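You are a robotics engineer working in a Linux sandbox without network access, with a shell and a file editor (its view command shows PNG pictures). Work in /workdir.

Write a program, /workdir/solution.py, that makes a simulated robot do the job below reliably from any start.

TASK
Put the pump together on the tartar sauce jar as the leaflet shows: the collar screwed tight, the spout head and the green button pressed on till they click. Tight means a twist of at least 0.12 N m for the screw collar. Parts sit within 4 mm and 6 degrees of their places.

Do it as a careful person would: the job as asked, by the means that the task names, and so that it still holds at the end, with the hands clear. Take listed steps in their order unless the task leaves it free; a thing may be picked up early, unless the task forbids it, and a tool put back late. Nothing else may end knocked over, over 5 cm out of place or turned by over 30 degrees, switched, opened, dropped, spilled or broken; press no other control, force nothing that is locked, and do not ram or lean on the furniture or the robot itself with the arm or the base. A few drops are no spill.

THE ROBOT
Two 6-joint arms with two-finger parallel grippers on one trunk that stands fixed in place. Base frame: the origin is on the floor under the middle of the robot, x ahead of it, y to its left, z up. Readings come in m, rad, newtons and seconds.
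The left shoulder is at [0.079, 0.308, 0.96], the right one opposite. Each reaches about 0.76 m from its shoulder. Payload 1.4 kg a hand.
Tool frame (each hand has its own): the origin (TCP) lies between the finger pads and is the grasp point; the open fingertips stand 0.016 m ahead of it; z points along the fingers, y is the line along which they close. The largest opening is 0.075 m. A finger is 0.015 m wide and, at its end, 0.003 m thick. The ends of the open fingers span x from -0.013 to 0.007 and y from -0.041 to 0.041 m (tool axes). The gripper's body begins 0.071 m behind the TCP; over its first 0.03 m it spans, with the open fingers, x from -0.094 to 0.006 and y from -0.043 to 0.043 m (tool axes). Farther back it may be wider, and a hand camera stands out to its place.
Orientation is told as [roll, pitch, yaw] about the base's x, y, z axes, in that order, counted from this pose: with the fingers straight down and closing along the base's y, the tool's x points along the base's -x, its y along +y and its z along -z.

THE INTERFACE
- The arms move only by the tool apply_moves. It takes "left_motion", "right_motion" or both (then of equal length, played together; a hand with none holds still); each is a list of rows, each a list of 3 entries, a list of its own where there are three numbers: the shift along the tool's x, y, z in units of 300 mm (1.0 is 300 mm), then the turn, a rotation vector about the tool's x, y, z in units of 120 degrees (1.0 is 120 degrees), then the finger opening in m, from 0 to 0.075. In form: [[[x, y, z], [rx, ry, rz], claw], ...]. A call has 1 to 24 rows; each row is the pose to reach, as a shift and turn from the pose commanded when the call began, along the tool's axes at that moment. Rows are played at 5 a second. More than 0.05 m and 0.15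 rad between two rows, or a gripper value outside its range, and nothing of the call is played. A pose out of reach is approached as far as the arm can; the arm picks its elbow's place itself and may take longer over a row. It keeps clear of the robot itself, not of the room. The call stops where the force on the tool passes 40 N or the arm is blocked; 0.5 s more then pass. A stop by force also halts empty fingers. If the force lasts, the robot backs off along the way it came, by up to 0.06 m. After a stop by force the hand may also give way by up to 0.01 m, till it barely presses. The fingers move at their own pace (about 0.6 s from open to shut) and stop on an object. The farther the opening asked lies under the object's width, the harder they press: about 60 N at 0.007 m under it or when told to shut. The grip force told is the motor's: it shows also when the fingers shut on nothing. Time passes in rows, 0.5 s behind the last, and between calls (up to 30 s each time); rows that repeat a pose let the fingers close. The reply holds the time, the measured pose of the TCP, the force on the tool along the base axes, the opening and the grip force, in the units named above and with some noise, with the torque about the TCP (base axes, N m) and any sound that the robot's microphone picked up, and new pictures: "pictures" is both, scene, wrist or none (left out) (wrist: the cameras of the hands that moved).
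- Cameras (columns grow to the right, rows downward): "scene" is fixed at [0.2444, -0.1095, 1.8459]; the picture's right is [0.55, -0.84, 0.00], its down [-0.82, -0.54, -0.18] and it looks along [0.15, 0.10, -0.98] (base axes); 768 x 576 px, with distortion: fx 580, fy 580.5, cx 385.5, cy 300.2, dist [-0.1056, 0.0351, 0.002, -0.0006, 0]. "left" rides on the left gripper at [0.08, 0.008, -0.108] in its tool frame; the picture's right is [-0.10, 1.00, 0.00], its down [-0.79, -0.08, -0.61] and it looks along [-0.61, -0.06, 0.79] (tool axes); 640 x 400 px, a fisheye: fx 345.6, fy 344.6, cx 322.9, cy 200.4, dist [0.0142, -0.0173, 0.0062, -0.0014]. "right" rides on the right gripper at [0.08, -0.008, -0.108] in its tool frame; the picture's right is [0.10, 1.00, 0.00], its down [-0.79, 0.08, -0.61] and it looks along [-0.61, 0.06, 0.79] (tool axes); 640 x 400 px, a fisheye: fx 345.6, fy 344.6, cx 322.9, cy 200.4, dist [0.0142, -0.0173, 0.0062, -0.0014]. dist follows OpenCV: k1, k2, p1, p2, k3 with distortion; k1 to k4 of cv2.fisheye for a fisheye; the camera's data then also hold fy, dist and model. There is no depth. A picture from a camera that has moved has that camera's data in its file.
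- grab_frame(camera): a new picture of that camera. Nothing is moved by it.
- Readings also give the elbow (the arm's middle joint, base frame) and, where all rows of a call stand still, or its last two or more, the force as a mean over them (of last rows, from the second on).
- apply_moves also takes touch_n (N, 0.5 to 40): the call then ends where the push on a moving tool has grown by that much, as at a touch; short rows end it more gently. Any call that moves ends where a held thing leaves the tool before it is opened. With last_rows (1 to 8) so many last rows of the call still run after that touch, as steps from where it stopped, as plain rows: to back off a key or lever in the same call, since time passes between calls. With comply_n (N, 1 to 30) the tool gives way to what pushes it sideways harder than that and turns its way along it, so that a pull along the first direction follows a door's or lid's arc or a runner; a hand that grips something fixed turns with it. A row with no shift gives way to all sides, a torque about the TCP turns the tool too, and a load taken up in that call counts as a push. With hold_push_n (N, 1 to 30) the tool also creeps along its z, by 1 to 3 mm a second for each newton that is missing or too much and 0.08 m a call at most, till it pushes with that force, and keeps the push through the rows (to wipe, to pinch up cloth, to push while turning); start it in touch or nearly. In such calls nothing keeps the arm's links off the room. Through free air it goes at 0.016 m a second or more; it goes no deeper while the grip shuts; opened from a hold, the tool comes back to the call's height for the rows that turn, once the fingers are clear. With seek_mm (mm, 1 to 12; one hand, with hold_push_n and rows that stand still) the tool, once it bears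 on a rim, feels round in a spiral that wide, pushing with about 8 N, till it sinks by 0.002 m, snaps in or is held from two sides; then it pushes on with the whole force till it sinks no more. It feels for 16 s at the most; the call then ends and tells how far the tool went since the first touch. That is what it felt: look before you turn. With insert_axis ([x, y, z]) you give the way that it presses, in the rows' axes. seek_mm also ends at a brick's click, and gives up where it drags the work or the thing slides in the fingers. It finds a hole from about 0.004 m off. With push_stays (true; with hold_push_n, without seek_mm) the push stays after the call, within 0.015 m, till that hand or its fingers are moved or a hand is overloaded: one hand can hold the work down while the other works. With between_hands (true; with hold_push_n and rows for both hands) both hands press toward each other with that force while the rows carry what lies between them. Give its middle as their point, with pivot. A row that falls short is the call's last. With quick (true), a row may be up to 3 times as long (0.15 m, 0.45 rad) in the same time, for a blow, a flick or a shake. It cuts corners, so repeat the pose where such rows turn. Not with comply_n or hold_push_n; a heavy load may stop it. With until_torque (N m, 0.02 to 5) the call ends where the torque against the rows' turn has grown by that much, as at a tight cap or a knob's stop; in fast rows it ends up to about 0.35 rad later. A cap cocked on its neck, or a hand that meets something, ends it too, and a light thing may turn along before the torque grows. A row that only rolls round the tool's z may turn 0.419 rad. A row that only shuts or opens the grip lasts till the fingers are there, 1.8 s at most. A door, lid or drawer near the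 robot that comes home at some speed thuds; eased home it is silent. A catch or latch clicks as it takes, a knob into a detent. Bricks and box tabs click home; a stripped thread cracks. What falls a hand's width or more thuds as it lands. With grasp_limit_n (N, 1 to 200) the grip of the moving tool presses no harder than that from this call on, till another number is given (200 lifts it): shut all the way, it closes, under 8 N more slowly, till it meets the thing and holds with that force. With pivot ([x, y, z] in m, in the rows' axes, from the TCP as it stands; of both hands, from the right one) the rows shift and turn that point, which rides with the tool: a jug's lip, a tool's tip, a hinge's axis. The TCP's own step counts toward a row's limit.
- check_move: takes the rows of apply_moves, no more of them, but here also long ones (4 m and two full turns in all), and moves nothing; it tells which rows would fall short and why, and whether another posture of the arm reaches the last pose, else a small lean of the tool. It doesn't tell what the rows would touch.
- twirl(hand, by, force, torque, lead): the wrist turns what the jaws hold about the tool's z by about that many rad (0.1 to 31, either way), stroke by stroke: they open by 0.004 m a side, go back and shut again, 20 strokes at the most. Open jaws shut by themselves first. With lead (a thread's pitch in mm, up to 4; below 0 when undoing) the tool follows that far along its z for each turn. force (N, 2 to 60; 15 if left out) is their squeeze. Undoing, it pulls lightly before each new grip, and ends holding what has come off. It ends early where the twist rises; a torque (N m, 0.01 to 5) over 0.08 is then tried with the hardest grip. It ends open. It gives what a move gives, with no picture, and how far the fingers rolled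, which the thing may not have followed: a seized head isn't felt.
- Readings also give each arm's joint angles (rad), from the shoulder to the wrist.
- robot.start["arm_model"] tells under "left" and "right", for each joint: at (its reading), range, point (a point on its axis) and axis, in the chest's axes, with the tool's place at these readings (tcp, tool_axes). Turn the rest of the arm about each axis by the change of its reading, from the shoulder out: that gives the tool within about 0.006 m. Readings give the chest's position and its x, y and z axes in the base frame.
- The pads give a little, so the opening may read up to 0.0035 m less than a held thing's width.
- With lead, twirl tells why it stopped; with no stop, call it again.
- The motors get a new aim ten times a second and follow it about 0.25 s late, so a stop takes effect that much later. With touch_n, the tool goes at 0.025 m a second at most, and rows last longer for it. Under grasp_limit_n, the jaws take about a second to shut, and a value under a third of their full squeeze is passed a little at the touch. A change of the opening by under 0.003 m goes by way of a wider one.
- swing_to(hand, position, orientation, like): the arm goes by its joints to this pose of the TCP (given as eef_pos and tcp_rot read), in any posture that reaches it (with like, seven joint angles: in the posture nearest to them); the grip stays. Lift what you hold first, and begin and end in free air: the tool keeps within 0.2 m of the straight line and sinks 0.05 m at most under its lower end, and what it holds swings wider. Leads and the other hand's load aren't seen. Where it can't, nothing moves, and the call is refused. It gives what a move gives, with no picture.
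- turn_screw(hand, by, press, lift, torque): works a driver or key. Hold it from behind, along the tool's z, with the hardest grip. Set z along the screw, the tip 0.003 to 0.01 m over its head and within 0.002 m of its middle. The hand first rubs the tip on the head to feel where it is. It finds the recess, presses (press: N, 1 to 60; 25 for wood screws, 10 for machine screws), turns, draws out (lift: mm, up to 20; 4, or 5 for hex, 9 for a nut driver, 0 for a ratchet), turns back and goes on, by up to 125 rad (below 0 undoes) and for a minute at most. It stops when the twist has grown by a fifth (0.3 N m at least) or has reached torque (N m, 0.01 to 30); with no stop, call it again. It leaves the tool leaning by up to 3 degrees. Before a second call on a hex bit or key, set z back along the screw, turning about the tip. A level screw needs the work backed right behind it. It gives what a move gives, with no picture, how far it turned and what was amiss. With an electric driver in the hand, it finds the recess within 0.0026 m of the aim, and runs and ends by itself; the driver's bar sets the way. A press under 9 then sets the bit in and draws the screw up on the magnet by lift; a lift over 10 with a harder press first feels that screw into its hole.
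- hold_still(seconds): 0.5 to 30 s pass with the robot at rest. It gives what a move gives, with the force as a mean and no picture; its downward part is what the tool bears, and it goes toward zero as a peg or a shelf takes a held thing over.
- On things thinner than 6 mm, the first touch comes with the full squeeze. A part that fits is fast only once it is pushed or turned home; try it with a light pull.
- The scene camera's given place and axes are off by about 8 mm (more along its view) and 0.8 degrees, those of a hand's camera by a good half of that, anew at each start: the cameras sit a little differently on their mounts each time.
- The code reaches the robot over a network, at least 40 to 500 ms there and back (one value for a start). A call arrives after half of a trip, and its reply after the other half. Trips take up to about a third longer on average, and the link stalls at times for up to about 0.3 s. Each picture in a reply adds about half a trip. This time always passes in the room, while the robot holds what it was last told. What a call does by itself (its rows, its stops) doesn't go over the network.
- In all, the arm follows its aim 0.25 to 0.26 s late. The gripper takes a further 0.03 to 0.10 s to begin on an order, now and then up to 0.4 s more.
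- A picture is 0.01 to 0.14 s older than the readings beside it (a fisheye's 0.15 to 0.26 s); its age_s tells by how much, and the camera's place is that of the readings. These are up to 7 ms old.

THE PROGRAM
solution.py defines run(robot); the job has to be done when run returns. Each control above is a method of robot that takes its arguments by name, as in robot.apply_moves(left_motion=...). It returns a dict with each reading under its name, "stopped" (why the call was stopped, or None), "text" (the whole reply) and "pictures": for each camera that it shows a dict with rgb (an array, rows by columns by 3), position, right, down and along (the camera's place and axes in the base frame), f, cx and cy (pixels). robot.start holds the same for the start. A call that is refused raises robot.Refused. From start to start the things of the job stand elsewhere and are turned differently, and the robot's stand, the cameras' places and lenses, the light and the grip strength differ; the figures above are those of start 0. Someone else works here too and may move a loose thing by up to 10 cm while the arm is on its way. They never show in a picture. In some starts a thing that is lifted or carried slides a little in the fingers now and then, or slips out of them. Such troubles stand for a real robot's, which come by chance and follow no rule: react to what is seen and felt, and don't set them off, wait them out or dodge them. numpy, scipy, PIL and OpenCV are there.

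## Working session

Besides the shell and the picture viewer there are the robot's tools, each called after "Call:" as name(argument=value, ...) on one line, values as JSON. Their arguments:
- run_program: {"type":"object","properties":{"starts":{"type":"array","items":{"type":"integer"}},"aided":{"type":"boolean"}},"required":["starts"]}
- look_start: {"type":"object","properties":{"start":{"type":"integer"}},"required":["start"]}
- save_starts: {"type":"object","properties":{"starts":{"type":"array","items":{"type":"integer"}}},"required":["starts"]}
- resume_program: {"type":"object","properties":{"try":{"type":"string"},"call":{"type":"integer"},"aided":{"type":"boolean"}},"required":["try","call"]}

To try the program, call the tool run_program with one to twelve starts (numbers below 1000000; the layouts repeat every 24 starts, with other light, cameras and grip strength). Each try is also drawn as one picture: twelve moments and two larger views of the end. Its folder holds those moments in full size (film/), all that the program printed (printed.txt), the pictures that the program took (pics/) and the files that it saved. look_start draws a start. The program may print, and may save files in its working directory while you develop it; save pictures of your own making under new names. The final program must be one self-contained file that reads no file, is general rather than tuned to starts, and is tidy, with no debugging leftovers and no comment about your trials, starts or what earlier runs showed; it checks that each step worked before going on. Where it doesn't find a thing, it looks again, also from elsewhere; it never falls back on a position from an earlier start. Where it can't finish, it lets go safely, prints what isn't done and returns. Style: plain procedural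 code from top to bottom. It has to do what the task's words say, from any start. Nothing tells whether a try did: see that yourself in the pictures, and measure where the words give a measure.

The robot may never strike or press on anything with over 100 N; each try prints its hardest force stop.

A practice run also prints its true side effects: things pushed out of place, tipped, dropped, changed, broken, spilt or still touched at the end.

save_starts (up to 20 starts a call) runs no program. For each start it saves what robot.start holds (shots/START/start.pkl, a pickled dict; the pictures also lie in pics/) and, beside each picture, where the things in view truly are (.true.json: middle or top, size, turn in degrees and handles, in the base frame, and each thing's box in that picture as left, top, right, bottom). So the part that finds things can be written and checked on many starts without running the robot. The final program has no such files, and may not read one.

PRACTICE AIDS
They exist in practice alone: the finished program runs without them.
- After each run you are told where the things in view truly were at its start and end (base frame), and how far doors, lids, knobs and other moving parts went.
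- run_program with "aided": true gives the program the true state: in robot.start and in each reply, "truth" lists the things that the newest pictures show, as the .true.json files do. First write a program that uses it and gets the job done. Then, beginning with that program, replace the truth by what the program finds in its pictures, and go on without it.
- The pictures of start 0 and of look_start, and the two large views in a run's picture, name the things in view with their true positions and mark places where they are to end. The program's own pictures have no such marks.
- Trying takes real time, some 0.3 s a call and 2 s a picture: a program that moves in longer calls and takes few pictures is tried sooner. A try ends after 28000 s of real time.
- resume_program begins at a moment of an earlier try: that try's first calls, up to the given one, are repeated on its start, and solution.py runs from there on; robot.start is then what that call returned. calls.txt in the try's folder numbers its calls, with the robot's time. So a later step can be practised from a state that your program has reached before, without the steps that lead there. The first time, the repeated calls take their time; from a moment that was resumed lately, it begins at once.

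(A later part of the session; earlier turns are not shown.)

```bash
cd /workdir; cat src/10_base* src/20_arm* src/25_shapes*
```

```text
"""Puts the sauce pump together on the jar, as the leaflet shows.

The arms first calibrate themselves on the grain of the table and find the parts. The jar is
drawn to where both arms work well, and each part is then gripped, lined up under both hand
cameras, set in and checked. Lengths are in m, angles in rad, poses are (position, axes).
"""
import re
from contextlib import suppress

import cv2
import numpy as np
from scipy.ndimage import map_coordinates
from scipy.spatial import ConvexHull, cKDTree
from scipy.spatial.transform import Rotation

TABLE = 0.74
UP = np.array([0.0, 0.0, 1.0])
FINGERS_DOWN = np.diag([-1.0, 1.0, -1.0])
WIDE = 0.075
PARTS = ["lid", "barrel", "ball", "spring", "plunger", "collar", "ring", "ring", "spout", "button"]
DROP_IN, SNAP_ON = ("ball", "spring"), ("spout", "button")
CUBE = np.array([[x, y, z] for x in (-1, 1) for y in (-1, 1) for z in (-1, 1)])


class Setback(Exception):
    """A step that didn't go as meant; it may be tried again after a new look."""


class NoWay(Setback):
    """No move was found that keeps the usual margins."""


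class NotFound(Setback):
    """A thing didn't show in a search of the whole table."""


# ---------------------------------------------------------------- geometry

def turn(vector):
    """Rotation matrices of rotation vectors."""
    vector = np.asarray(vector, float)
    return Rotation.from_rotvec(vector.reshape(-1, 3)).as_matrix().reshape(vector.shape[:-1] + (3, 3))


def turn_vector(matrix):
    """Rotation vectors of rotation matrices."""
    return Rotation.from_matrix(matrix.reshape(-1, 3, 3)).as_rotvec().reshape(matrix.shape[:-1])


def apply(matrix, vector):
    return np.einsum("...ij,...j->...i", matrix, vector)


def back(matrix):
    return np.swapaxes(matrix, -1, -2)


def norm(vector):
    return np.linalg.norm(vector, axis=-1)


def unit(vector):
    return vector / (norm(vector)[..., None] + 1e-12)


def wrap(angle, period=2 * np.pi):
    return (angle + period / 2) % period - period / 2


def heading(yaw):
    return np.stack([np.cos(yaw), np.sin(yaw), 0 * yaw], -1)


def tool_axes(yaw, tilt):
    """Fingers down, then leaned forward by tilt toward the heading yaw."""
    return turn(np.multiply.outer(yaw, UP)) @ turn(np.multiply.outer(tilt, [0, -1, 0])) @ FINGERS_DOWN


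def pose_error(goal, pose):
    return np.concatenate([goal[0] - pose[0], turn_vector(goal[1] @ back(pose[1]))], -1)


def compose(outer, inner):
    return outer[0] + apply(outer[1], inner[0]), outer[1] @ inner[1]


def invert(pose):
    return -apply(back(pose[1]), pose[0]), back(pose[1])


def raised(pose, height):
    return pose[0] + np.multiply.outer(height, UP), pose[1]


def spot(pose, height):
    """The point at that height on a thing's own axis."""
    return pose[0] + pose[1][..., 2] * height


def yaw_of(axes):
    return np.arctan2(axes[..., 1, 0], axes[..., 0, 0])


def lean_of(axes):
    return np.arccos(np.clip(axes[..., 2, 2], -1, 1))


def nudge(pose, change):
    return pose[0] + change[..., :3], turn(change[..., 3:]) @ pose[1]


# ---------------------------------------------------------------- the arms

JOINTS = [0, 1, 3, 4, 5, 6]
# What parts the true tool from the one that is read: the tool's seat (shift, turn), the joints'
# zeros, their sag under the arm's weight, their play, and the shift of the arm's foot.
ERROR_GUESS = np.array([0] * 12 + [0, -.01, -.02, -.04, -.04, 0] + [.0035, .0006, 0, .0006, .002, .002] + [0] * 3)
ERROR_SPREAD = np.array([.006] * 3 + [.04] * 3 + [.012, .02, .025, .03, .025, .01]
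                        + [1e-5, .006, .015, .03, .03, 1e-5] + [.0005] * 6 + [.0015] * 3)
# How far each joint trails its command when it has turned down and up.
FRICTION_LAG = np.array([[-.006, -.018, -.015, -.016, -.011, -.011], [.006, .023, .012, .013, .011, .011]])
# The least step that friction lets each joint make, how far off it may come to rest, and its stiffness in N m a rad.
JOINT_JUMP = np.array([.002, .007, .015, .007, .003, .006])
JOINT_SCATTER = np.array([.003, .003, .005, .0035, .0015, .004])
JOINT_STIFFNESS = np.array([80, 80, 80, 13, 10, 10])
# With its elbow bent by less than this, the arm no longer follows its commands steadily.
LEAST_ELBOW = .5
JOINT_CHOICES = (np.arange(64)[:, None] >> np.arange(6)) & 1
SAME = np.zeros(3), np.eye(3)


def new_arm(start, name):
    model, chest = start["arm_model"][name], np.array(start["chest position"])
    side = 1 if name == "left" else -1
    camera_axes = np.array([[-.0976 * side, .9952, 0], [-.787, -.0772 * side, -.6121], [-.6092, -.0597 * side, .7908]])
    arm = dict(name=name, side=side, zero=np.array(model["at"])[JOINTS], range=np.array(model["range"])[JOINTS],
               points=np.array(model["point"])[JOINTS] + chest, axes=unit(np.array(model["axis"])[JOINTS]),
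               tool=(np.array(model["tcp"]) + chest, turn(turn_vector(np.array(model["tool_axes"]).T))),
               camera=(np.array([.08, .0085 * side, -.1083]), turn(turn_vector(camera_axes.T))),
               errors=ERROR_GUESS.copy(), fix=SAME, lag=FRICTION_LAG.copy(), opening=WIDE, held=None, astray=True, daring=0)
    arm["q"] = arm["aim"] = arm["zero"].copy()
    arm["play"] = np.zeros(6)
    return arm


def chain(arm, q):
    """The tool's pose as it is read at joint angles q, its Jacobian, and a point on each joint's axis."""
    q = np.asarray(q, float)
    turns = turn(arm["axes"] * (q - arm["zero"])[..., None])
    pose = np.zeros(q.shape[:-1] + (3,)), np.broadcast_to(np.eye(3), q.shape[:-1] + (3, 3))
    axes, points = [], []
    for j, (axis, point) in enumerate(zip(arm["axes"], arm["points"])):
        axes.append(pose[1] @ axis)
        points.append(pose[0] + pose[1] @ point)
        pose = compose(pose, (point - turns[..., j, :, :] @ point, turns[..., j, :, :]))
    pose, axes, points = compose(pose, arm["tool"]), np.stack(axes, -2), np.stack(points, -2)
    return pose, back(np.concatenate([np.cross(axes, pose[0][..., None, :] - points), axes], -1)), points


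def weight_arms(arm, q):
    """Each joint's lever on the weight of the hand."""
    pose, jacobian, _ = chain(arm, q)
    lever = pose[1] @ [-.044, 0, -.12]
    return jacobian[..., 2, :] + jacobian[..., 3, :] * lever[..., 1:2] - jacobian[..., 4, :] * lever[..., 0:1]


def bend(arm, q, play=0.0):
    """How far the joints truly are from their readings."""
    errors = arm["errors"]
    return errors[6:12] + errors[12:18] * weight_arms(arm, q) - errors[18:24] * play


def tool_seat(arm):
    """The true tool in the axes of the one that is read, with the fix that the last look found for this posture."""
    return compose((arm["errors"][:3], turn(arm["errors"][3:6])), arm["fix"])


def true_pose(arm, q, play=0.0):
    position, axes = compose(chain(arm, q + bend(arm, q, play))[0], tool_seat(arm))
    return position + arm["errors"][24:], axes


def tool_pose(arm):
    return true_pose(arm, arm["q"], arm["play"])


def angles_for(arm, goal, q, margin=0.0):
    """Joint angles near q at which the tool is read to be at goal, and whether it gets there."""
    shape, weights = q.shape, np.array([1, 1, 1, .2, .2, .2])
    position, axes, q = goal[0].reshape(-1, 3), np.broadcast_to(goal[1], shape[:-1] + (3, 3)).reshape(-1, 3, 3), q.reshape(-1, 6).copy()
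    busy, miss = np.arange(len(q)), np.full(len(q), np.inf)
    for _ in range(25):
        pose, jacobian, _ = chain(arm, q[busy])
        error, jacobian = pose_error((position[busy], axes[busy]), pose) * weights, jacobian * weights[:, None]
        step = np.linalg.solve(back(jacobian) @ jacobian + 5e-5 * np.eye(6), apply(back(jacobian), error)[..., None])[..., 0]
        step *= .35 / np.maximum(np.abs(step).max(-1, keepdims=True), .35)
        q[busy] = np.clip(q[busy] + step, arm["range"][:, 0] + margin, arm["range"][:, 1] - margin)
        gaining = norm(error) < .97 * miss[busy]
        miss[busy] = norm(error)
        busy = busy[gaining & (miss[busy] > 2e-5)]
        if not len(busy):
            break
    return q.reshape(shape), (miss < 5e-4).reshape(shape[:-1])


def solve(arm, goal, q=None):
    """Joint angles that bring the tool truly to goal, near q if that is given, and whether they do."""
    if q is None:
        away = goal[0] - arm["points"][0]
        q = np.zeros(away.shape[:-1] + (6,)) + [0, .4, 1.7, .6, 1.57, 0]
        q[..., 0] = -arm["side"] * np.arctan2(away[..., 1], away[..., 0])
        q[..., 5] = np.clip(wrap(q[..., 0] + arm["side"] * np.arctan2(-goal[1][..., 0, 1], goal[1][..., 1, 1])), -1.9, 1.9)
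    read = compose((goal[0] - arm["errors"][24:], goal[1]), invert(tool_seat(arm)))
    bent, reached = angles_for(arm, read, np.broadcast_to(q, read[0].shape[:-1] + (6,)), .09 - .02 * arm["daring"])
    q = np.clip(bent - bend(arm, bent - arm["errors"][6:12]), arm["range"][:, 0] + .04, arm["range"][:, 1] - .04)
    return q, reached & (q[..., 2] > LEAST_ELBOW - .08 * arm["daring"])


def take_readings(world, reply):
    world["reply"] = reply
    heard(reply)  #DBG
    for name, arm in world["arms"].items():
        axes = Rotation.from_euler("xyz", reply[name + "_tcp_rot"]).as_matrix() @ FINGERS_DOWN
        told = np.array(reply[name + "_joint angles"])[JOINTS]
        arm["q"] = angles_for(arm, (np.array(reply[name + "_eef_pos"]), axes), told)[0]
        arm["play"] = np.tanh((arm["aim"] - arm["q"]) / .005)
        arm["gap"] = reply[name + "_gripper_width"]
        arm["force"] = np.array(reply[name + "_force"])
        if arm["held"]:
            arm["held"]["pose"] = compose(tool_pose(arm), arm["held"]["grasp"])
            if arm["held"]["kind"] in SNAP_ON and re.search("heard:.*(snap|click)", reply["text"]):
                arm["held"]["seated"] = True
        world.setdefault("log", []).append((name, reply["t"], arm["q"], arm["aim"], arm["force"], np.array(reply[name + "_ft_torque"]), arm["gap"]))  #DBG


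def swing(world, arm, q):
    """Goes to q by an absolute command, after which the commanded pose is known again."""
    position, axes = chain(arm, q)[0]
    reply = world["robot"].swing_to(hand=arm["name"], position=position.tolist(),
                                    orientation=Rotation.from_matrix(axes @ FINGERS_DOWN).as_euler("xyz").tolist(),
                                    like=np.insert(q, 2, 0).tolist())
    arm.update(aim=q, astray=False)
    take_readings(world, reply)


def row_count(arm, start, end, shift, angle):
    """How many rows of at most that shift and angle a move takes that is straight in the joints."""
    poses = chain(arm, np.linspace(start, end, 9))[0]
    steps = pose_error((poses[0][1:], poses[1][1:]), (poses[0][:-1], poses[1][:-1]))
    return 1 + (8 * np.maximum(norm(steps[..., :3]) / shift, norm(steps[..., 3:]) / angle).max(0)).astype(int)


def short_rows(arm, aims):
    """The commanded joint angles, with rows put in where a step would be too long for one."""
    aims = np.vstack([arm["aim"], aims])
    counts = row_count(arm, aims[:-1], aims[1:], .047, .142)
    return np.vstack([np.linspace(start, end, count + 1)[1:] for start, end, count in zip(aims, aims[1:], counts)])


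def command(world, aims, **options):
    """Plays rows of commanded joint angles, given by the arm's name. Returns the last reply."""
    aims = {name: short_rows(world["arms"][name], rows) for name, rows in aims.items()}
    count = max(len(rows) for rows in aims.values())
    for first in range(0, count, 24):
        request, played = {key: value for key, value in options.items() if key != "pictures" or first + 24 >= count}, {}
        for name, rows in aims.items():
            arm = world["arms"][name]
            rows = rows[np.minimum(np.arange(first, min(first + 24, count)), len(rows) - 1)]
            shift, axes = compose(invert(chain(arm, arm["aim"])[0]), chain(arm, rows)[0])
            request[name + "_motion"] = [[s, t, arm["opening"]] for s, t in zip((shift / .3).tolist(), (turn_vector(axes) / np.radians(120)).tolist())]
            played[name] = np.vstack([arm["aim"], rows])
        reply = world["robot"].apply_moves(**request)
        short = re.search(r"(\w+) hand out of reach.*?\(row (\d+): .*?short by ([\d.]+) m", reply["text"])
        for name, rows in played.items():
            last, share = rows[:int(short[2]) + 1][-2:] if short else rows[-2:], 0
            if short and short[1] == name:
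                share = min(float(short[3]) / (norm(np.diff(chain(world["arms"][name], last)[0][0], axis=0))[0] + 1e-6), 1)
            world["arms"][name]["aim"] = share * last[0] + (1 - share) * last[1]
        take_readings(world, reply)
        if short:
            note("SHORT", short[0])  #DBG
            world["elbow room"] += .012
            for name in aims:
                world["arms"][name]["astray"] = True
            raise Setback(f"the {short[1]} arm had to keep clear of the robot")
        if reply["stopped"]:
            note("STOPPED", reply["stopped"])  #DBG
            for name in aims:
                world["arms"][name].update(aim=world["arms"][name]["q"], astray=True)
            break
    return reply


def lead(arm, path):
    """Commands that lead each joint along the path by as much as it trails."""
    aims, last, ahead = [], arm["q"], arm["aim"] - arm["q"]
    for q in path:
        moves = np.abs(q - last) > .0015
        ahead = np.where(moves, np.where(q > last, arm["lag"][1], arm["lag"][0]), ahead)
        last = np.where(moves, q, last)
        aims.append(last + ahead)
    return aims


def follow(world, paths, free=True, **options):
    """Takes the named arms along paths of joint angles; in free air it learns how far they trail."""
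    before = {name: world["arms"][name]["aim"] for name in paths}
    reply = command(world, {name: lead(world["arms"][name], path) for name, path in paths.items()}, **options)
    for name in paths if free and not reply["stopped"] else []:
        arm = world["arms"][name]
        trail = arm["aim"] - arm["q"]
        for lag, usual in zip(arm["lag"], FRICTION_LAG):
            seen = (np.abs(arm["aim"] - before[name]) > .001) & (trail * usual > 0)
            lag += seen * .5 * (np.clip(trail / usual, .3, 2.2) * usual - lag)
    return reply


def joint_line(arm, start, end):
    """Rows from start to end, straight in the joints, that begin and end gently."""
    count = row_count(arm, start, end, .036, .11)
    speed = np.minimum(np.minimum(np.arange(count + 1) + .5, np.arange(count + 1)[::-1] + .5), 1)
    return list(start + (np.cumsum(speed) / speed.sum())[:, None] * (end - start))


def tool_line(arm, goal, step=.012):
    """Rows that take the tool straight from where it is to goal."""
    start = tool_pose(arm)
    error = pose_error(goal, start)
    count = int(max(norm(error[:3]), norm(error[3:]) / 4) / step) + 1
    return list(solve(arm, nudge(start, np.linspace(0, 1, count + 1)[1:, None] * error), arm["q"])[0])


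def point_jacobian(arm, point):
    """How a point that rides with the tool, given in the base frame, follows the joints."""
    jacobian = chain(arm, arm["q"])[1]
    jacobian[:3] += np.cross(jacobian[3:].T, point - tool_pose(arm)[0]).T
    return jacobian


def misfit(error, within):
    """An error of pose as a share of its limits: sideways, in height, in lean and in yaw."""
    return max(np.array([norm(error[:2]), abs(error[2]), norm(error[3:5]), abs(error[5])]) / within)


def settle(world, arm, goal, point, within, tries=8):
    """Nudges the joints till a point that rides with the tool is where it is at goal, within the limits of misfit.

    A joint can't make less than its jump, so each nudge uses only the joints that promise the best result.
    """
    weights, marker = 1 / np.repeat(within, (2, 1, 2, 1)), (point, np.eye(3))
    for count in range(tries):
        now = compose(tool_pose(arm), marker)
        error, jacobian = pose_error(compose(goal, marker), now), point_jacobian(arm, now[0]) * weights[:, None]
        choices = jacobian * JOINT_CHOICES[:, None]
        steps = np.linalg.solve(back(choices) @ choices + 100 * np.eye(6), (error * weights @ choices)[..., None])[..., 0]
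        steps = np.sign(steps) * np.clip(np.abs(steps), JOINT_JUMP, .1) * JOINT_CHOICES
        costs = norm(error * weights - steps @ jacobian.T) ** 2 + JOINT_CHOICES @ (JOINT_SCATTER * norm(jacobian.T)) ** 2 + 100 * norm(steps) ** 2
        if misfit(error, within) < 1 or costs.argmin() == 0:
            break
        before = arm["q"]  #DBG
        if follow(world, {arm["name"]: [arm["q"] + steps[costs.argmin()]] * 2})["stopped"]:
            raise Setback(f"the {arm['name']} hand met something")
        note("    nudge", error * 1e3, "ask", steps[costs.argmin()] * 1e3, "got", (arm["q"] - before) * 1e3)  #DBG
    note("  settled", count, pose_error(compose(goal, marker), compose(tool_pose(arm), marker)) * 1e3)  #DBG


# ---------------------------------------------------------------- shapes

def solid(low, high, radius, bore=0, half=(0, 0), at=(0, 0, 0), lean=0.0, ball=False):
    """A prism along z, sizes in mm: a rectangle of the half sizes with a rim of the radius round it.

    It is kept as the planes that bound it, and as points and directions along its edges.
    """
    low, high, radius, bore, half = low / 1000, high / 1000, radius / 1000, bore / 1000, np.array([*half, 0]) / 1000
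    pose = np.array(at) / 1000, turn([0, lean, 0])
    normals = np.vstack([heading(np.arange(16) * np.pi / 8), UP, -UP])
    bounds = np.r_[np.abs(normals[:16]) @ half + radius, high, -low]
    if ball:
        normals[:16] = unit(normals[:16] + UP * np.tile([.5, -.5], 8)[:, None])
        bounds = radius * (.88 + normals[:, 2])
    rings = [] if ball else [(low, radius, half), (high, radius, half)] + ([(high, bore, half)] if bore else [])
    points, along = [np.zeros((0, 3))], [np.zeros((0, 3))]
    for height, size, core in rings:
        outward = heading((np.arange(181) + .5) * np.pi / 90)
        ring = np.sign(outward) * core + outward * size + UP * height
        length = np.r_[0, np.cumsum(norm(np.diff(ring, axis=0)))]
        count = int(np.clip(length[-1] / .005, 12, 48))
        marks = (np.arange(count) + .5) * length[-1] / count
        here, ahead = (np.stack([np.interp(marks + step, length, ring[:, k]) for k in range(3)], 1) for step in (-2e-4, 2e-4))
        points.append((here + ahead) / 2)
        along.append(unit(ahead - here))
    normals = normals @ pose[1].T
    return dict(low=low, high=high, radius=radius, half=half, pose=pose, ball=ball, planes=np.c_[normals, bounds + normals @ pose[0]],
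                middle=pose[0] + pose[1] @ UP * (low + high) / 2, size=np.hypot(norm(half) + radius, (high - low) / 2),
                points=pose[0] + np.vstack(points) @ pose[1].T, along=np.vstack(along) @ pose[1].T)


def block(corners):
    """A convex solid through its corners."""
    planes = np.unique(np.round(ConvexHull(corners).equations, 6), axis=0) * [1, 1, 1, -1]
    return dict(planes=np.resize(planes, (18, 4)), middle=corners.mean(0), size=norm(corners - corners.mean(0)).max(), corners=corners)


SHAPES = {
    "jar": [solid(0, 8, 5, half=(58, 58)), solid(8, 124, 5.5, bore=3, half=(46.3, 46.3))],
    "lid": [solid(7, 10, .5, half=(55, 55)), solid(10, 34.3, 21, bore=16.5), solid(0, 7, 1, half=(46.5, 46.5))],
    "barrel": [solid(5, 120, 15.5), solid(120, 123, 21), solid(123, 134, 15.7, bore=12.7)],
    "ball": [solid(0, 14, 7, ball=True)],
    "spring": [solid(.8, 69.6, 10.8)],
    "plunger": [solid(0, 19.6, 11.2), solid(19.6, 104.3, 5.7)],
    "collar": [solid(.5, 30.5, 26.4, bore=6.6)],
    "ring": [solid(.6, 10.6, 13, bore=6.5)],
    "spout": [solid(0, 29.5, 14.8), solid(29.5, 38.5, 4.8), solid(15, 79, 5.5, at=(0, 0, 22), lean=-1.6), solid(1, 15.5, 5.5, at=(-82.5, 0, 0))],
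    "button": [solid(1, 12, 18.7)],
    "pump board": [solid(0, 8, 12, half=(123, 98)), solid(8, 30, 20.5, bore=16.5, at=(-75, 65, 0)), solid(8, 30, 6, at=(-75, -5, 0)), solid(8, 18, 6, at=(-75, -68, 0))],
    "spout board": [solid(0, 8, 12, half=(123, 98)), solid(8, 18, 15.5, at=(80, 65, 0)), solid(8, 19, 5.3, at=(-5, -55, 0))],
    "leaflet": [solid(0, 330, 1, half=(60, 200), at=(55, 0, -27), lean=.46)],
}
# A finger's outline in the tool's axes, with y counted outward from its pad.
FINGER_OUTLINE = np.array([[-32.7, .9, -15], [-6.5, 0, 15.3], [5.2, 0, 16], [6.2, 2.4, 16], [6, 7.4, -11], [6.2, 20, -42]]) / 1000
FINGER_BLOCKS = [[block(np.array([[x, y * side, z] for z, rear, thick in levels for x in (rear, 6.3) for y in (0, thick)]) / 1000)
                  for levels in ([(16, -7, 2.5), (-11, -30, 7.5)], [(-11, -30, 7.5), (-45, -58, 22)], [(-45, -58, 22), (-70, -94, 25)])]
                 for side in (-1, 1)]
HAND_BLOCKS = [block(np.array([[x, y, z] for x in xs for y in (-width, width) for z in zs]) / 1000)
               for xs, width, zs in (((-94, 7), 46, (-66, -100)), ((-80, -8), 36, (-100, -200)))]


def finger_shift(gap, side):
    return np.array([0, side * gap / 2, 0])


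def hand_solids(pose, gap):
    """The hand's blocks, each with its pose."""
    fingers = [(part, (pose[0] + pose[1] @ finger_shift(gap, side), pose[1])) for side, parts in zip((-1, 1), FINGER_BLOCKS) for part in parts]
    return fingers + [(part, pose) for part in HAND_BLOCKS]


def middle_of(thing):
    return thing["pose"][0] + thing["pose"][1] @ SHAPES[thing["kind"]][0]["middle"]


def thing_solids(things):
    return [(part, thing["pose"]) for thing in things for part in SHAPES[thing["kind"]]]


def placed(solids):
    """The planes, middles and sizes of solids in the base frame."""
    planes, middles = np.zeros((len(solids), 18, 4), np.float32), np.zeros((len(solids), 3))
    for k, (part, (position, axes)) in enumerate(solids):
        normals = part["planes"][:, :3] @ axes.T
        planes[k], middles[k] = np.c_[normals, part["planes"][:, 3] + normals @ position], position + axes @ part["middle"]
    return planes, middles, np.array([part["size"] for part, _ in solids])


def hidden(eye, points, blockers, shrink=.0008):
    """Which points can't be seen from the eye for the placed solids."""
    planes, middles, sizes = blockers
    rays = (points - eye).astype(np.float32)
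    ahead = np.clip((middles - eye) @ rays.T / (rays * rays).sum(1), 0, 1)
    solids, lines = np.nonzero(norm(eye + ahead[..., None] * rays - middles[:, None]) < sizes[:, None])
    room = (planes[..., 3] - shrink - planes[..., :3] @ eye.astype(np.float32))[solids]
    pace = apply(planes[solids, :, :3], rays[lines]) + 1e-12
    enter, leave = np.where(pace < 0, room / pace, 0).max(1), np.where(pace > 0, room / pace, 1).min(1)
    return np.bincount(lines, enter < np.minimum(leave, 1), len(points)) > 0


def edges(thing, eye):
    """Points along a thing's edges and its outline as seen from the eye, and their directions."""
    position, axes = thing["pose"]
    points, along = [], []
    for part in SHAPES[thing["kind"]]:
        origin, turned = part["pose"]
        seen_from = ((eye - position) @ axes - origin) @ turned
        if part["ball"]:
            # A mirror ball shows the table in its lower part; what stands out is the line where the table's image ends.
            spokes = unit(unit(seen_from - part["middle"]) + unit(heading(np.arange(21) * np.pi / 10) - UP * .1) @ axes)
            points.append(part["middle"] + unit(spokes[1:] + spokes[:-1]) * part["radius"])
            along.append(unit(spokes[1:] - spokes[:-1]))
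            continue
        points.append(part["points"])
        along.append(part["along"])
        heights = np.linspace(part["low"], part["high"], 2 * min(int((part["high"] - part["low"]) / .004), 14) + 1)[1::2]
        for side in (-1, 1):
            corner = np.zeros(3)
            for _ in range(2):
                x, y, _ = seen_from - corner
                outward = heading(np.arctan2(y, x) + side * np.arccos(part["radius"] / max(np.hypot(x, y), part["radius"])))
                corner = np.sign(outward) * part["half"]
            points.append(origin + (corner + outward * part["radius"] + heights[:, None] * UP) @ turned.T)
            along.append(np.tile(turned[:, 2], (len(heights), 1)))
    return position + np.vstack(points) @ axes.T, np.vstack(along) @ axes.T
```

```bash
cd /workdir; cat src/30_cam* src/35_fit* 
```

```text
# ---------------------------------------------------------------- cameras and calibration

GRAIN_STEP = 0.0012
WORKTOP = np.array([[.26, .95], [-.66, .66]])


def project(view, points, pose=None):
    """Pixels of points in the base frame, or in the frame that the camera's pose is given in."""
    position, axes = pose or view["pose"]
    local, k = (points - position) @ axes, view["dist"]
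    if view["model"] == "fisheye":
        radius = np.hypot(local[..., 0], local[..., 1]) + 1e-12
        angle = np.arctan2(radius, local[..., 2])
        square = np.minimum(angle * angle, 2.2)
        scale = angle * (1 + square * (k[0] + square * (k[1] + square * (k[2] + square * k[3])))) / radius
        x, y = local[..., 0] * scale, local[..., 1] * scale
    else:
        depth = np.maximum(local[..., 2], 1e-3)
        a, b = local[..., 0] / depth, local[..., 1] / depth
        square = np.minimum(a * a + b * b, 2)
        scale = 1 + square * (k[0] + square * (k[1] + square * k[4]))
        x = a * scale + 2 * k[2] * a * b + k[3] * (square + 2 * a * a)
        y = b * scale + 2 * k[3] * a * b + k[2] * (square + 2 * b * b)
    return np.stack([view["f"] * x + view["cx"], view["fy"] * y + view["cy"]], -1)


def sight_lines(view, pixels):
    """Directions of pixels in the base frame."""
    matrix = np.array([[view["f"], 0, view["cx"]], [0, view["fy"], view["cy"]], [0, 0, 1]])
    undo = cv2.fisheye.undistortPoints if view["model"] == "fisheye" else cv2.undistortPoints
    flat = undo(np.asarray(pixels, float).reshape(-1, 1, 2), matrix, np.array(view["dist"], float)).reshape(-1, 2)
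    return unit(np.c_[flat, np.ones(len(flat))]) @ view["pose"][1].T


def on_level(view, pixels, height):
    lines = sight_lines(view, pixels)
    return view["pose"][0] + lines * ((height - view["pose"][0][2]) / np.minimum(lines[:, 2], -1e-3))[:, None]


def sample(image, pixels):
    """The image's values at pixels, and zero outside of it."""
    flat = np.asarray(pixels, np.float32).reshape(-1, 2)
    padded = np.pad(flat, ((0, 200 - len(flat) % 200), (0, 0))).reshape(-1, 200, 2)
    values = cv2.remap(image, padded, None, cv2.INTER_LINEAR)
    return values.reshape((-1,) + image.shape[2:])[:len(flat)].reshape(np.shape(pixels)[:-1] + image.shape[2:])


def paint_block(mask, view, corners):
    """Fills in where a convex block shows in the picture."""
    shares = np.linspace(0, 1, 5)[:, None, None, None]
    pixels = project(view, (corners[:, None] * shares + corners[None] * (1 - shares)).reshape(-1, 3))
    cv2.fillConvexPoly(mask, cv2.convexHull(np.round(np.clip(pixels, -3000, 3000)).astype(np.int32)), 1)


def fit_fingers(arm, views):
    """Finds where the camera truly sits on the hand from the outline of the open fingers."""
    image = np.log(np.median([view["rgb"].mean(-1) for view in views], axis=0) + 15)
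    points, along = [], []
    for side in (-1, 1):
        outline = (FINGER_OUTLINE + [0, views[0]["gap"] / 2, 0]) * [1, side, 1]
        for first, second, count in zip(outline, outline[1:], (10, 4, 2, 8, 8)):
            points += list(np.linspace(first, second, count + 2)[1:-1])
            along += [(second - first) * side] * count
    points, along, spread = np.array(points), np.array(along), np.array([.004] * 3 + [.005] * 3)
    change = np.zeros(6)
    for reach in (30, 20, 12, 6, 3, 2, 2):
        pose = nudge(arm["camera"], change)
        pixels = project(views[0], points, pose)
        normals = unit(project(views[0], points + along * .01, pose) - pixels)[:, ::-1] * [1, -1]
        offsets = np.arange(-reach - 1, reach + 1.01, .25)
        across = pixels[:, None] + offsets[:, None] * normals[:, None]
        values = map_coordinates(image, [across[..., 1], across[..., 0]], order=1, mode="nearest")
        rise, offsets = values[:, 6:] - values[:, :-6], offsets[3:-3]
        peak = np.maximum(rise - rise.max(1, keepdims=True) / 2, 0) * (np.abs(offsets - offsets[rise.argmax(1), None]) < 2)
        found = (peak * offsets).sum(1) / (peak.sum(1) + 1e-9)
        slopes = np.array([((project(views[0], points, nudge(pose, 1e-4 * e)) - pixels) * normals).sum(1) for e in np.eye(6)]).T / 1e-4
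        step = np.zeros(6)
        for _ in range(6):
            weights = (rise.max(1) > .2) / (.1 + (found - slopes @ step) ** 2 / max(reach / 2, 1))
            step = np.linalg.solve(slopes.T * weights @ slopes + np.diag(spread ** -2), slopes.T * weights @ found - change / spread ** 2)
        change += step
    note("fingers", arm["name"], change * 1e3, "px", np.median(np.abs(found)))  #DBG
    arm["camera"] = nudge(arm["camera"], change)


def new_view(world, name, picture):
    view = dict(picture, name=name)
    if name == "scene":
        axes = np.array([picture["right"], picture["down"], picture["along"]]).T
        view["pose"] = view["given"] = np.array(picture["position"]), turn(turn_vector(axes))
    else:
        arm = world["arms"][name]
        view.update(q=arm["q"], play=arm["play"], gap=arm["gap"])
    view["arms"] = {key: (arm["q"], arm["gap"]) for key, arm in world["arms"].items()}
    view["aim"] = world["arms"].get(name, {}).get("aim")  #DBG
    view["t"] = world["reply"]["t"]  #DBG
    return view


def expected_pose(world, view):
    if view["name"] == "scene":
        return view["given"]
    arm = world["arms"][view["name"]]
    return compose(true_pose(arm, view["q"], view["play"]), arm["camera"])


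def mask_robot(world, view):
    """Notes what the robot itself hides in the view: its hands as solids, and as masks the pixels that are "clear"
    of its other parts and "free" of all of it."""
    masks = np.zeros((2,) + view["rgb"].shape[:2], np.uint8)
    view["solids"] = []
    for name, (q, gap) in view["arms"].items():
        arm = world["arms"][name]
        if name == view["name"]:
            pose, blocks = compose(view["pose"], invert(arm["camera"])), []
        else:
            pose = true_pose(arm, q)
            stalk = np.vstack([CUBE * .008 + [-.01, 0, -.13], CUBE * .016 + arm["camera"][0] + [.008, 0, -.008]])
            joints = [*chain(arm, q)[2][1:4], pose[0] + pose[1] @ [-.044, 0, -.2]]
            blocks = [pose[0] + stalk @ pose[1].T] + [np.vstack([first + CUBE * .045, second + CUBE * .045]) for first, second in zip(joints, joints[1:])]
        solids = hand_solids(pose, gap)[:-1 if name == view["name"] else None]
        view["solids"] += solids
        for mask, parts in zip(masks, (blocks, [position + part["corners"] @ axes.T for part, (position, axes) in solids])):
            for corners in parts:
                if name == view["name"] or (((corners - view["pose"][0]) @ view["pose"][1])[:, 2] > .01).all():
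                    paint_block(mask, view, corners)
    view["clear"], view["free"] = (1 - cv2.dilate(mask, np.ones((5, 5), np.uint8)) for mask in (masks[0], masks.max(0)))


def find_grain(view):
    """Marks in the wood's grain, taken from the picture as if seen from straight above."""
    view["marks"], view["looks"], sight = np.zeros((0, 3)), np.zeros((0, 128), np.float32), 2.6 * (view["pose"][0][2] - TABLE)
    xs, ys = (np.arange(max(low, eye - sight), min(high, eye + sight), GRAIN_STEP) for (low, high), eye in zip(WORKTOP, view["pose"][0]))
    if min(len(xs), len(ys)) < 30:
        return
    grid = np.stack(np.broadcast_arrays(xs[:, None], ys[None], TABLE), -1).astype(np.float32)
    pixels = project(view, grid, tuple(part.astype(np.float32) for part in view["pose"])).astype(np.float32)
    blur = GRAIN_STEP * view["f"] / (view["pose"][0][2] - TABLE) / 4
    colours = cv2.remap(cv2.GaussianBlur(view["rgb"].astype(np.float32), (0, 0), blur), pixels, None, cv2.INTER_LINEAR)
    wood = (colours[..., 0] - colours[..., 2] > .15 * colours[..., 0]) & (colours[..., 0] > 50) & (colours[..., 0] < 254)
    wood &= cv2.remap(view["free"], pixels, None, cv2.INTER_NEAREST) > 0
    wood &= norm(grid[..., :2] - view["pose"][0][:2]) < sight
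    wood = cv2.erode(wood.astype(np.uint8), np.ones((7, 7), np.uint8))
    left, top, width, height = cv2.boundingRect(wood)
    if min(width, height) < 30:
        return
    wood, grey = wood[top:top + height, left:left + width], np.log(colours[top:top + height, left:left + width].sum(-1) + 10)
    mean = cv2.blur(grey * wood, (31, 31)) / (cv2.blur(wood.astype(np.float32), (31, 31)) + 1e-6)
    grain = np.clip(128 + (grey - mean) * wood * 1500, 0, 255).astype(np.uint8)
    sift = cv2.SIFT_create(1200, contrastThreshold=0.02, enable_precise_upscale=True)
    marks = {mark.pt: mark for mark in sift.detect(grain, cv2.erode(wood, np.ones((7, 7), np.uint8)))}
    for mark in marks.values():
        mark.angle = 0
    if len(marks) > 10:
        marks, looks = sift.compute(grain, list(marks.values()))
        places = np.array([[xs[top] + m.pt[1] * GRAIN_STEP, ys[left] + m.pt[0] * GRAIN_STEP, TABLE] for m in marks])
        view["marks"], view["looks"] = unit(places - view["pose"][0]) @ view["pose"][1], unit(looks).astype(np.float32)


def ground(view, which=slice(None)):
    """Where the view's marks lie on the table, how that follows the camera's pose, and how surely."""
    position, axes = view["pose"]
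    lines = view["marks"][which] @ axes.T
    reach = lines * ((TABLE - position[2]) / lines[:, 2])[:, None]
    flatten = (np.eye(3) - lines[:, :, None] / lines[:, 2, None, None] * UP)[:, :2]
    slopes = np.concatenate([flatten, flatten @ back(np.cross(np.eye(3), reach[:, None]))], -1)
    return (position + reach)[:, :2], slopes, np.maximum(norm(reach) / view["f"] / np.sqrt(-lines[:, 2]), GRAIN_STEP) * .7


def match_grain(view, places, looks, reach):
    """Indices of the view's marks and of the given ones that are the same spots of the table."""
    own, none = ground(view)[0], np.zeros(0, int)
    if min(len(own), len(places)) < 12:
        return none, none
    near = (np.abs(own[:, :1] - places[:, 0]) < reach) & (np.abs(own[:, 1:] - places[:, 1]) < reach)
    alike = np.where(near, view["looks"] @ looks.T, 0)
    best = alike.argmax(1)
    first = np.flatnonzero((alike.max(1) > .86) & (alike.argmax(0)[best] == np.arange(len(own))))
    if len(first) < 12:
        return none, none
    fits = cv2.findHomography(own[first] * 1000, places[best[first]] * 1000, cv2.RANSAC, 1.5)[1]
    if fits is None or fits.sum() < max(12, .15 * len(first)):
        return none, none
    first = first[fits[:, 0] > 0]
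    return first, best[first]


def error_slopes(arm, view):
    """How the camera's pose follows each of the arm's errors."""
    (position, axes), jacobian, _ = chain(arm, view["q"])
    seat = np.kron(np.eye(2), axes)
    slopes = np.hstack([seat, jacobian, jacobian * weight_arms(arm, view["q"]), -jacobian * view["play"], np.eye(6)[:, :3]])
    slopes[:3] += np.cross(slopes[3:].T, axes @ arm["camera"][0]).T
    return slopes


def register(world, views, reach):
    """Places the views by the table's grain, and refines the errors of the arms with them."""
    for view in views:
        view["pose"] = expected_pose(world, view)
        mask_robot(world, view)
        find_grain(view)
    ties = []
    for i, view in enumerate(views):
        ties.append((i, None, *match_grain(view, world["marks"], world["looks"], reach * (4 if view["name"] == "scene" else 1))))
        if not len(world["marks"]):
            ties += [(i, k, *match_grain(view, ground(views[k])[0], views[k]["looks"], reach)) for k in range(i)]
    ties = [tie for tie in ties if len(tie[2])]
    arms, size, first = list(world["arms"].values()), len(ERROR_GUESS), 6 * len(views)
    known = np.concatenate([arm["errors"] for arm in arms])
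    for slack in (20, 10, 5, 2, 1, 1, 1)[0 if reach > .02 else 2:]:
        matrix, pull = np.zeros((first + 2 * size,) * 2), np.zeros(first + 2 * size)

        def add(columns, slopes, misses, weights):
            matrix[np.ix_(columns, columns)] += slopes.T * weights @ slopes
            pull[columns] += slopes.T * weights @ misses

        for i, k, own, other in ties:
            places, slopes, spread = ground(views[i], own)
            columns = np.arange(6) + 6 * i
            if k is None:
                misses = world["marks"][other] - places
            else:
                other_places, other_slopes, other_spread = ground(views[k], other)
                misses, spread = other_places - places, np.hypot(spread, other_spread)
                slopes, columns = np.concatenate([slopes, -other_slopes], -1), np.r_[columns, np.arange(6) + 6 * k]
            weights = min(1, 60 / len(own)) / (spread ** 2 + (norm(misses) / slack) ** 2)
            add(columns, slopes.reshape(-1, len(columns)), misses.ravel(), np.repeat(weights, 2))
        for i, view in enumerate(views):
            misses, columns = pose_error(expected_pose(world, view), view["pose"]), np.arange(6) + 6 * i
            if view["name"] == "scene":
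                add(columns, np.eye(6), misses, np.array([.012] * 3 + [.012] * 3) ** -2)
                continue
            index = list(world["arms"]).index(view["name"])
            add(np.r_[columns, first + index * size + np.arange(size)], np.hstack([np.eye(6), -error_slopes(arms[index], view)]),
                misses, np.array([.0005] * 3 + [.002] * 3) ** -2)
        matrix[first:, first:] += world["sureness"]
        pull[first:] += world["sureness"] @ (known - np.concatenate([arm["errors"] for arm in arms]))
        step = np.linalg.solve(matrix, pull)
        for i, view in enumerate(views):
            view["pose"] = nudge(view["pose"], step[6 * i:6 * i + 6])
        for index, arm in enumerate(arms):
            arm["errors"] = arm["errors"] + step[first + index * size:first + (index + 1) * size]
    world["sureness"] = np.linalg.inv(np.linalg.inv(matrix)[first:, first:])
    for i, view in enumerate(views):
        view["ties"] = sum(len(tie[2]) for tie in ties if i in tie[:2])
        mask_robot(world, view)
    if not len(world["marks"]) and ties:
        places = np.vstack([(ground(views[i], own)[0] + ground(views[k], other)[0]) / 2 for i, k, own, other in ties])
        looks = np.vstack([views[i]["looks"][own] + views[k]["looks"][other] for i, k, own, other in ties])
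        kept = np.unique(np.round(places / .003), axis=0, return_index=True)[1]
        world["marks"], world["looks"] = places[kept], unit(looks[kept]).astype(np.float32)


# Poses for the first look round, for the left arm: the TCP, yaw, tilt, sideways lean, opening.
LOOKOUTS = [(.30, .42, 1.00, .10, .05, .00, WIDE), (.45, .44, .97, -.15, .10, .20, 0), (.50, .40, .945, -.50, .60, .00, 0),
            (.27, .33, .95, .35, -.30, -.10, 0), (.36, .40, .96, -.70, .15, -.20, WIDE), (.52, .30, .96, .10, .25, .00, WIDE),
            (.31, .15, .95, -.60, -.12, .15, 0), (.40, -.04, .945, -.50, .50, .00, 0), (.45, .15, .97, -1.0, .10, -.15, 0),
            (.54, .15, .99, -.45, .45, .10, 0)]


def look_round(world):
    """Takes both cameras over the table and calibrates the arms by what they see."""
    views, count = [], len(LOOKOUTS)
    for step in range(count):
        paths = {}
        for name, arm in world["arms"].items():
            x, y, z, yaw, tilt, lean, arm["opening"] = LOOKOUTS[step if arm["side"] > 0 else count - 1 - step]
            axes = turn([lean * arm["side"], 0, 0]) @ tool_axes(yaw * arm["side"], tilt)
            q = solve(arm, (np.array([x, y * arm["side"], z]), axes))[0]
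            paths[name] = joint_line(arm, arm["q"], q) + [q] * 2
        pictures = follow(world, paths, pictures="wrist")["pictures"]
        views += [new_view(world, name, pictures[name]) for name in paths]
    for name, arm in world["arms"].items():
        fit_fingers(arm, [view for view in views if view["name"] == name and view["gap"] > WIDE - .001])
    register(world, views, .08)
    return views


def new_world(robot):
    world = dict(robot=robot, things=[], arms={name: new_arm(robot.start, name) for name in ("left", "right")},
                 sureness=np.diag(np.tile(ERROR_SPREAD, 2) ** -2), marks=np.zeros((0, 2)), looks=np.zeros((0, 128), np.float32))
    world.update({"elbow room": 0.0, "tried": [], "flaws": [], "troubles": (Setback, robot.Refused, ValueError, StopIteration, cv2.error)})
    take_readings(world, robot.start)
    return world


# ---------------------------------------------------------------- fitting shapes to pictures

def freedom(*spreads, axes=np.eye(3), about=np.zeros(3)):
    """Shifts along and turns about the axes, the turns round a point that far from the thing's origin."""
    columns = np.kron(np.eye(2), axes) * spreads
    columns[:3] += np.cross(about, columns[3:].T).T
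    return columns


def in_sight(view, points, blockers):
    """The pixels of points, and which of them show in the picture."""
    pixels, size = project(view, points), view["rgb"].shape[1::-1]
    inside = (pixels > 3).all(1) & (pixels < np.subtract(size, 4)).all(1) & ((points - view["pose"][0]) @ view["pose"][1][:, 2] > 0)
    inside[inside] = sample(view["clear"], pixels[inside]) > 0
    inside[inside] = ~hidden(view["pose"][0], points[inside], blockers)
    return pixels, inside


def coil_picture(view, thing):
    """The picture with the gaps between a spring's coils filled in."""
    pitch = .007 * view["f"] / norm(thing["pose"][0] - view["pose"][0])
    key = "coils", int(pitch / 2) * 2 + 3
    if key not in view:
        grey = cv2.GaussianBlur(np.log(view["rgb"].astype(np.float32) + 20), (0, 0), .6)
        disc = cv2.getStructuringElement(cv2.MORPH_ELLIPSE, (5, 5))
        wires = np.maximum(cv2.morphologyEx(grey, cv2.MORPH_BLACKHAT, disc), cv2.morphologyEx(grey, cv2.MORPH_TOPHAT, disc)).max(-1)
        disc = cv2.getStructuringElement(cv2.MORPH_ELLIPSE, (key[1], key[1]))
        filled = cv2.GaussianBlur(cv2.dilate(cv2.morphologyEx(np.clip(wires, .05, .25), cv2.MORPH_CLOSE, disc), np.ones((3, 3))), (0, 0), 1)
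        view[key] = np.dstack([(filled * 800).astype(np.uint8)] * 3)
    return view[key]


def trace(view, thing, others, reach):
    """Looks for edges across those of a thing, as far as reach. Gives the places and the strengths of the best
    few at each point, in pixels, and how the thing's edges and the camera move them."""
    eye = view["pose"][0]
    points, along = edges(thing, eye)
    pixels, shown = in_sight(view, points, placed(thing_solids([thing] + others) + view["solids"]))
    points, along, pixels = points[shown], along[shown], pixels[shown]
    moves = (project(view, points + np.eye(3)[:, None] * 1e-4) - pixels) / 1e-4
    tangents = unit(np.einsum("kij,ik->ij", moves, along))
    normals = tangents[:, ::-1] * [1, -1]
    scale = view["f"] / norm(thing["pose"][0] + thing["pose"][1] @ SHAPES[thing["kind"]][0]["middle"] - eye)
    count = int(2 * min(reach * scale + 4, 40))
    offsets = np.arange(-count, count + 1) / 2
    across = pixels[:, None, None] + offsets[:, None, None] * normals[:, None, None] + np.array([-1.5, 0, 1.5])[:, None] * tangents[:, None, None]
    image = coil_picture(view, thing) if thing["kind"] == "spring" else view["rgb"]
    values = np.log(sample(image, np.clip(across, 0, np.subtract(image.shape[1::-1], 1))).astype(np.float32) + 20)
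    level = values.mean(2)
    rise = np.maximum(norm(level[:, 4:] - level[:, :-4]) - .4 * norm(values[:, 2:-2, 2] - values[:, 2:-2, 0]), 0)
    before, here, after = rise[:, :-2], rise[:, 1:-1], rise[:, 2:]
    peaks = np.where((here > before) & (here >= after), here, 0)
    best = np.argsort(-peaks / (1 + (offsets[3:-3] / count) ** 2), 1)[:, :2 + count // 7]
    before, here, after, peaks = (np.take_along_axis(a, best, 1) for a in (before, here, after, peaks))
    places = offsets[3:-3][best] + np.clip(.25 * (after - before) / np.maximum(2 * here - before - after, 1e-6), -.25, .25)
    shifts = np.einsum("kij,ij->ik", moves, normals)
    return dict(places=places, strengths=peaks ** 2 / (peaks ** 2 + .02), scale=np.full(len(points), scale), span=np.full(len(points), count - 2.0),
                sharpness=np.full(len(points), 1.8 if thing["kind"] == "spring" else .9),
                slopes=np.hstack([shifts, np.cross(points - thing["pose"][0], shifts)]),
                camera_slopes=-np.hstack([shifts, np.cross(points - eye, shifts)]), pixels=pixels)


def agreement(found, shifts, blur):
    """How well each found edge agrees with the thing's edges, shifted by so many pixels."""
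    width = np.hypot(found["scale"] * blur, found["sharpness"])[:, None]
    return found["strengths"] * np.exp(-.5 * ((found["places"] - shifts[..., None]) / width) ** 2), width[:, 0]


def fit(things, freedoms, views, others, search=0.0, slack=None):
    """Moves the things till their edges lie on those in the views.

    Each thing's freedom has for its columns the shifts and turns that it may well have; slack has the same for each view.
    With search it first tries places as far off as that. Each thing's "score" then tells how well it fits, from 0 to 1.
    """
    bodies, freedoms = things + (views if slack else []), freedoms + (slack or [])
    ends = np.cumsum([0] + [freedom.shape[1] for freedom in freedoms])
    moved, picker = np.zeros(ends[-1]), np.random.default_rng(0)
    for reach, blurs in ([(search, (.002, .0015))] if search else []) + [(.003, (.001, .0007, .0004)), (.001, (.0004, .0002, 0))]:
        traces = []
        for i, thing in enumerate(things):
            for k, view in enumerate(views):
                found = trace(view, thing, others + things[:i] + things[i + 1:], reach)
                found["rows"], found["owner"] = np.zeros((len(found["scale"]), ends[-1])), np.full(len(found["scale"]), i)
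                found["rows"][:, ends[i]:ends[i + 1]] = found["slopes"] @ freedoms[i]
                if slack:
                    j = len(things) + k
                    found["rows"][:, ends[j]:ends[j + 1]] = found["camera_slopes"] @ freedoms[j]
                for key in ("places", "strengths"):
                    found[key] = np.pad(found[key], ((0, 0), (0, 13 - found[key].shape[1])))
                traces.append(found)
        found = {key: np.concatenate([part[key] for part in traces]) for key in traces[0]}
        used = max(np.count_nonzero(found["strengths"].any(0)), 1)
        found.update(places=found["places"][:, :used], strengths=found["strengths"][:, :used])
        step, rows = np.zeros(ends[-1]), found["rows"]
        for i in [i for i in [*range(len(things), len(bodies)), *range(len(things))] if reach == search and freedoms[i].any()]:
            own = np.flatnonzero(rows[:, ends[i]:ends[i + 1]].any(1))
            own = {key: value[own[::len(own) // 250 + 1]] for key, value in found.items()}
            for width, blur in ((1.0, search / 5), (.4, search / 8), (.15, search / 12)):
                tries = np.tile(step, (300, 1))
                tries[1:, ends[i]:ends[i + 1]] += picker.normal(size=(299, ends[i + 1] - ends[i])) * width
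                step = tries[np.argmax(agreement(own, tries @ own["rows"].T, blur)[0].max(-1).sum(-1) - .5 * (tries ** 2).sum(1))]
        for blur in np.repeat(blurs, 3):
            shares, width = agreement(found, rows @ step, blur)
            shares = shares ** 2 / (shares.sum(1, keepdims=True) + .1)
            weights = shares.sum(1) / width ** 2
            matrix = rows.T * weights @ rows + np.eye(ends[-1])
            step = np.linalg.solve(matrix, rows.T @ ((shares * found["places"]).sum(1) / width ** 2) - moved)
        moved += step
        for i, body in enumerate(bodies):
            body["pose"] = nudge(body["pose"], freedoms[i] @ step[ends[i]:ends[i + 1]])
    hits = agreement(found, rows @ step, .0002)[0].max(1) - np.minimum(found["strengths"].sum(1) / found["span"], .5)
    doubt = np.linalg.inv(matrix)
    for i, thing in enumerate(things):
        own, block = found["owner"] == i, slice(ends[i], ends[i + 1])
        thing.update(score=hits[own].sum() / (own.sum() + 10), seen=own.sum(), doubt=freedoms[i] @ doubt[block, block] @ freedoms[i].T)
```

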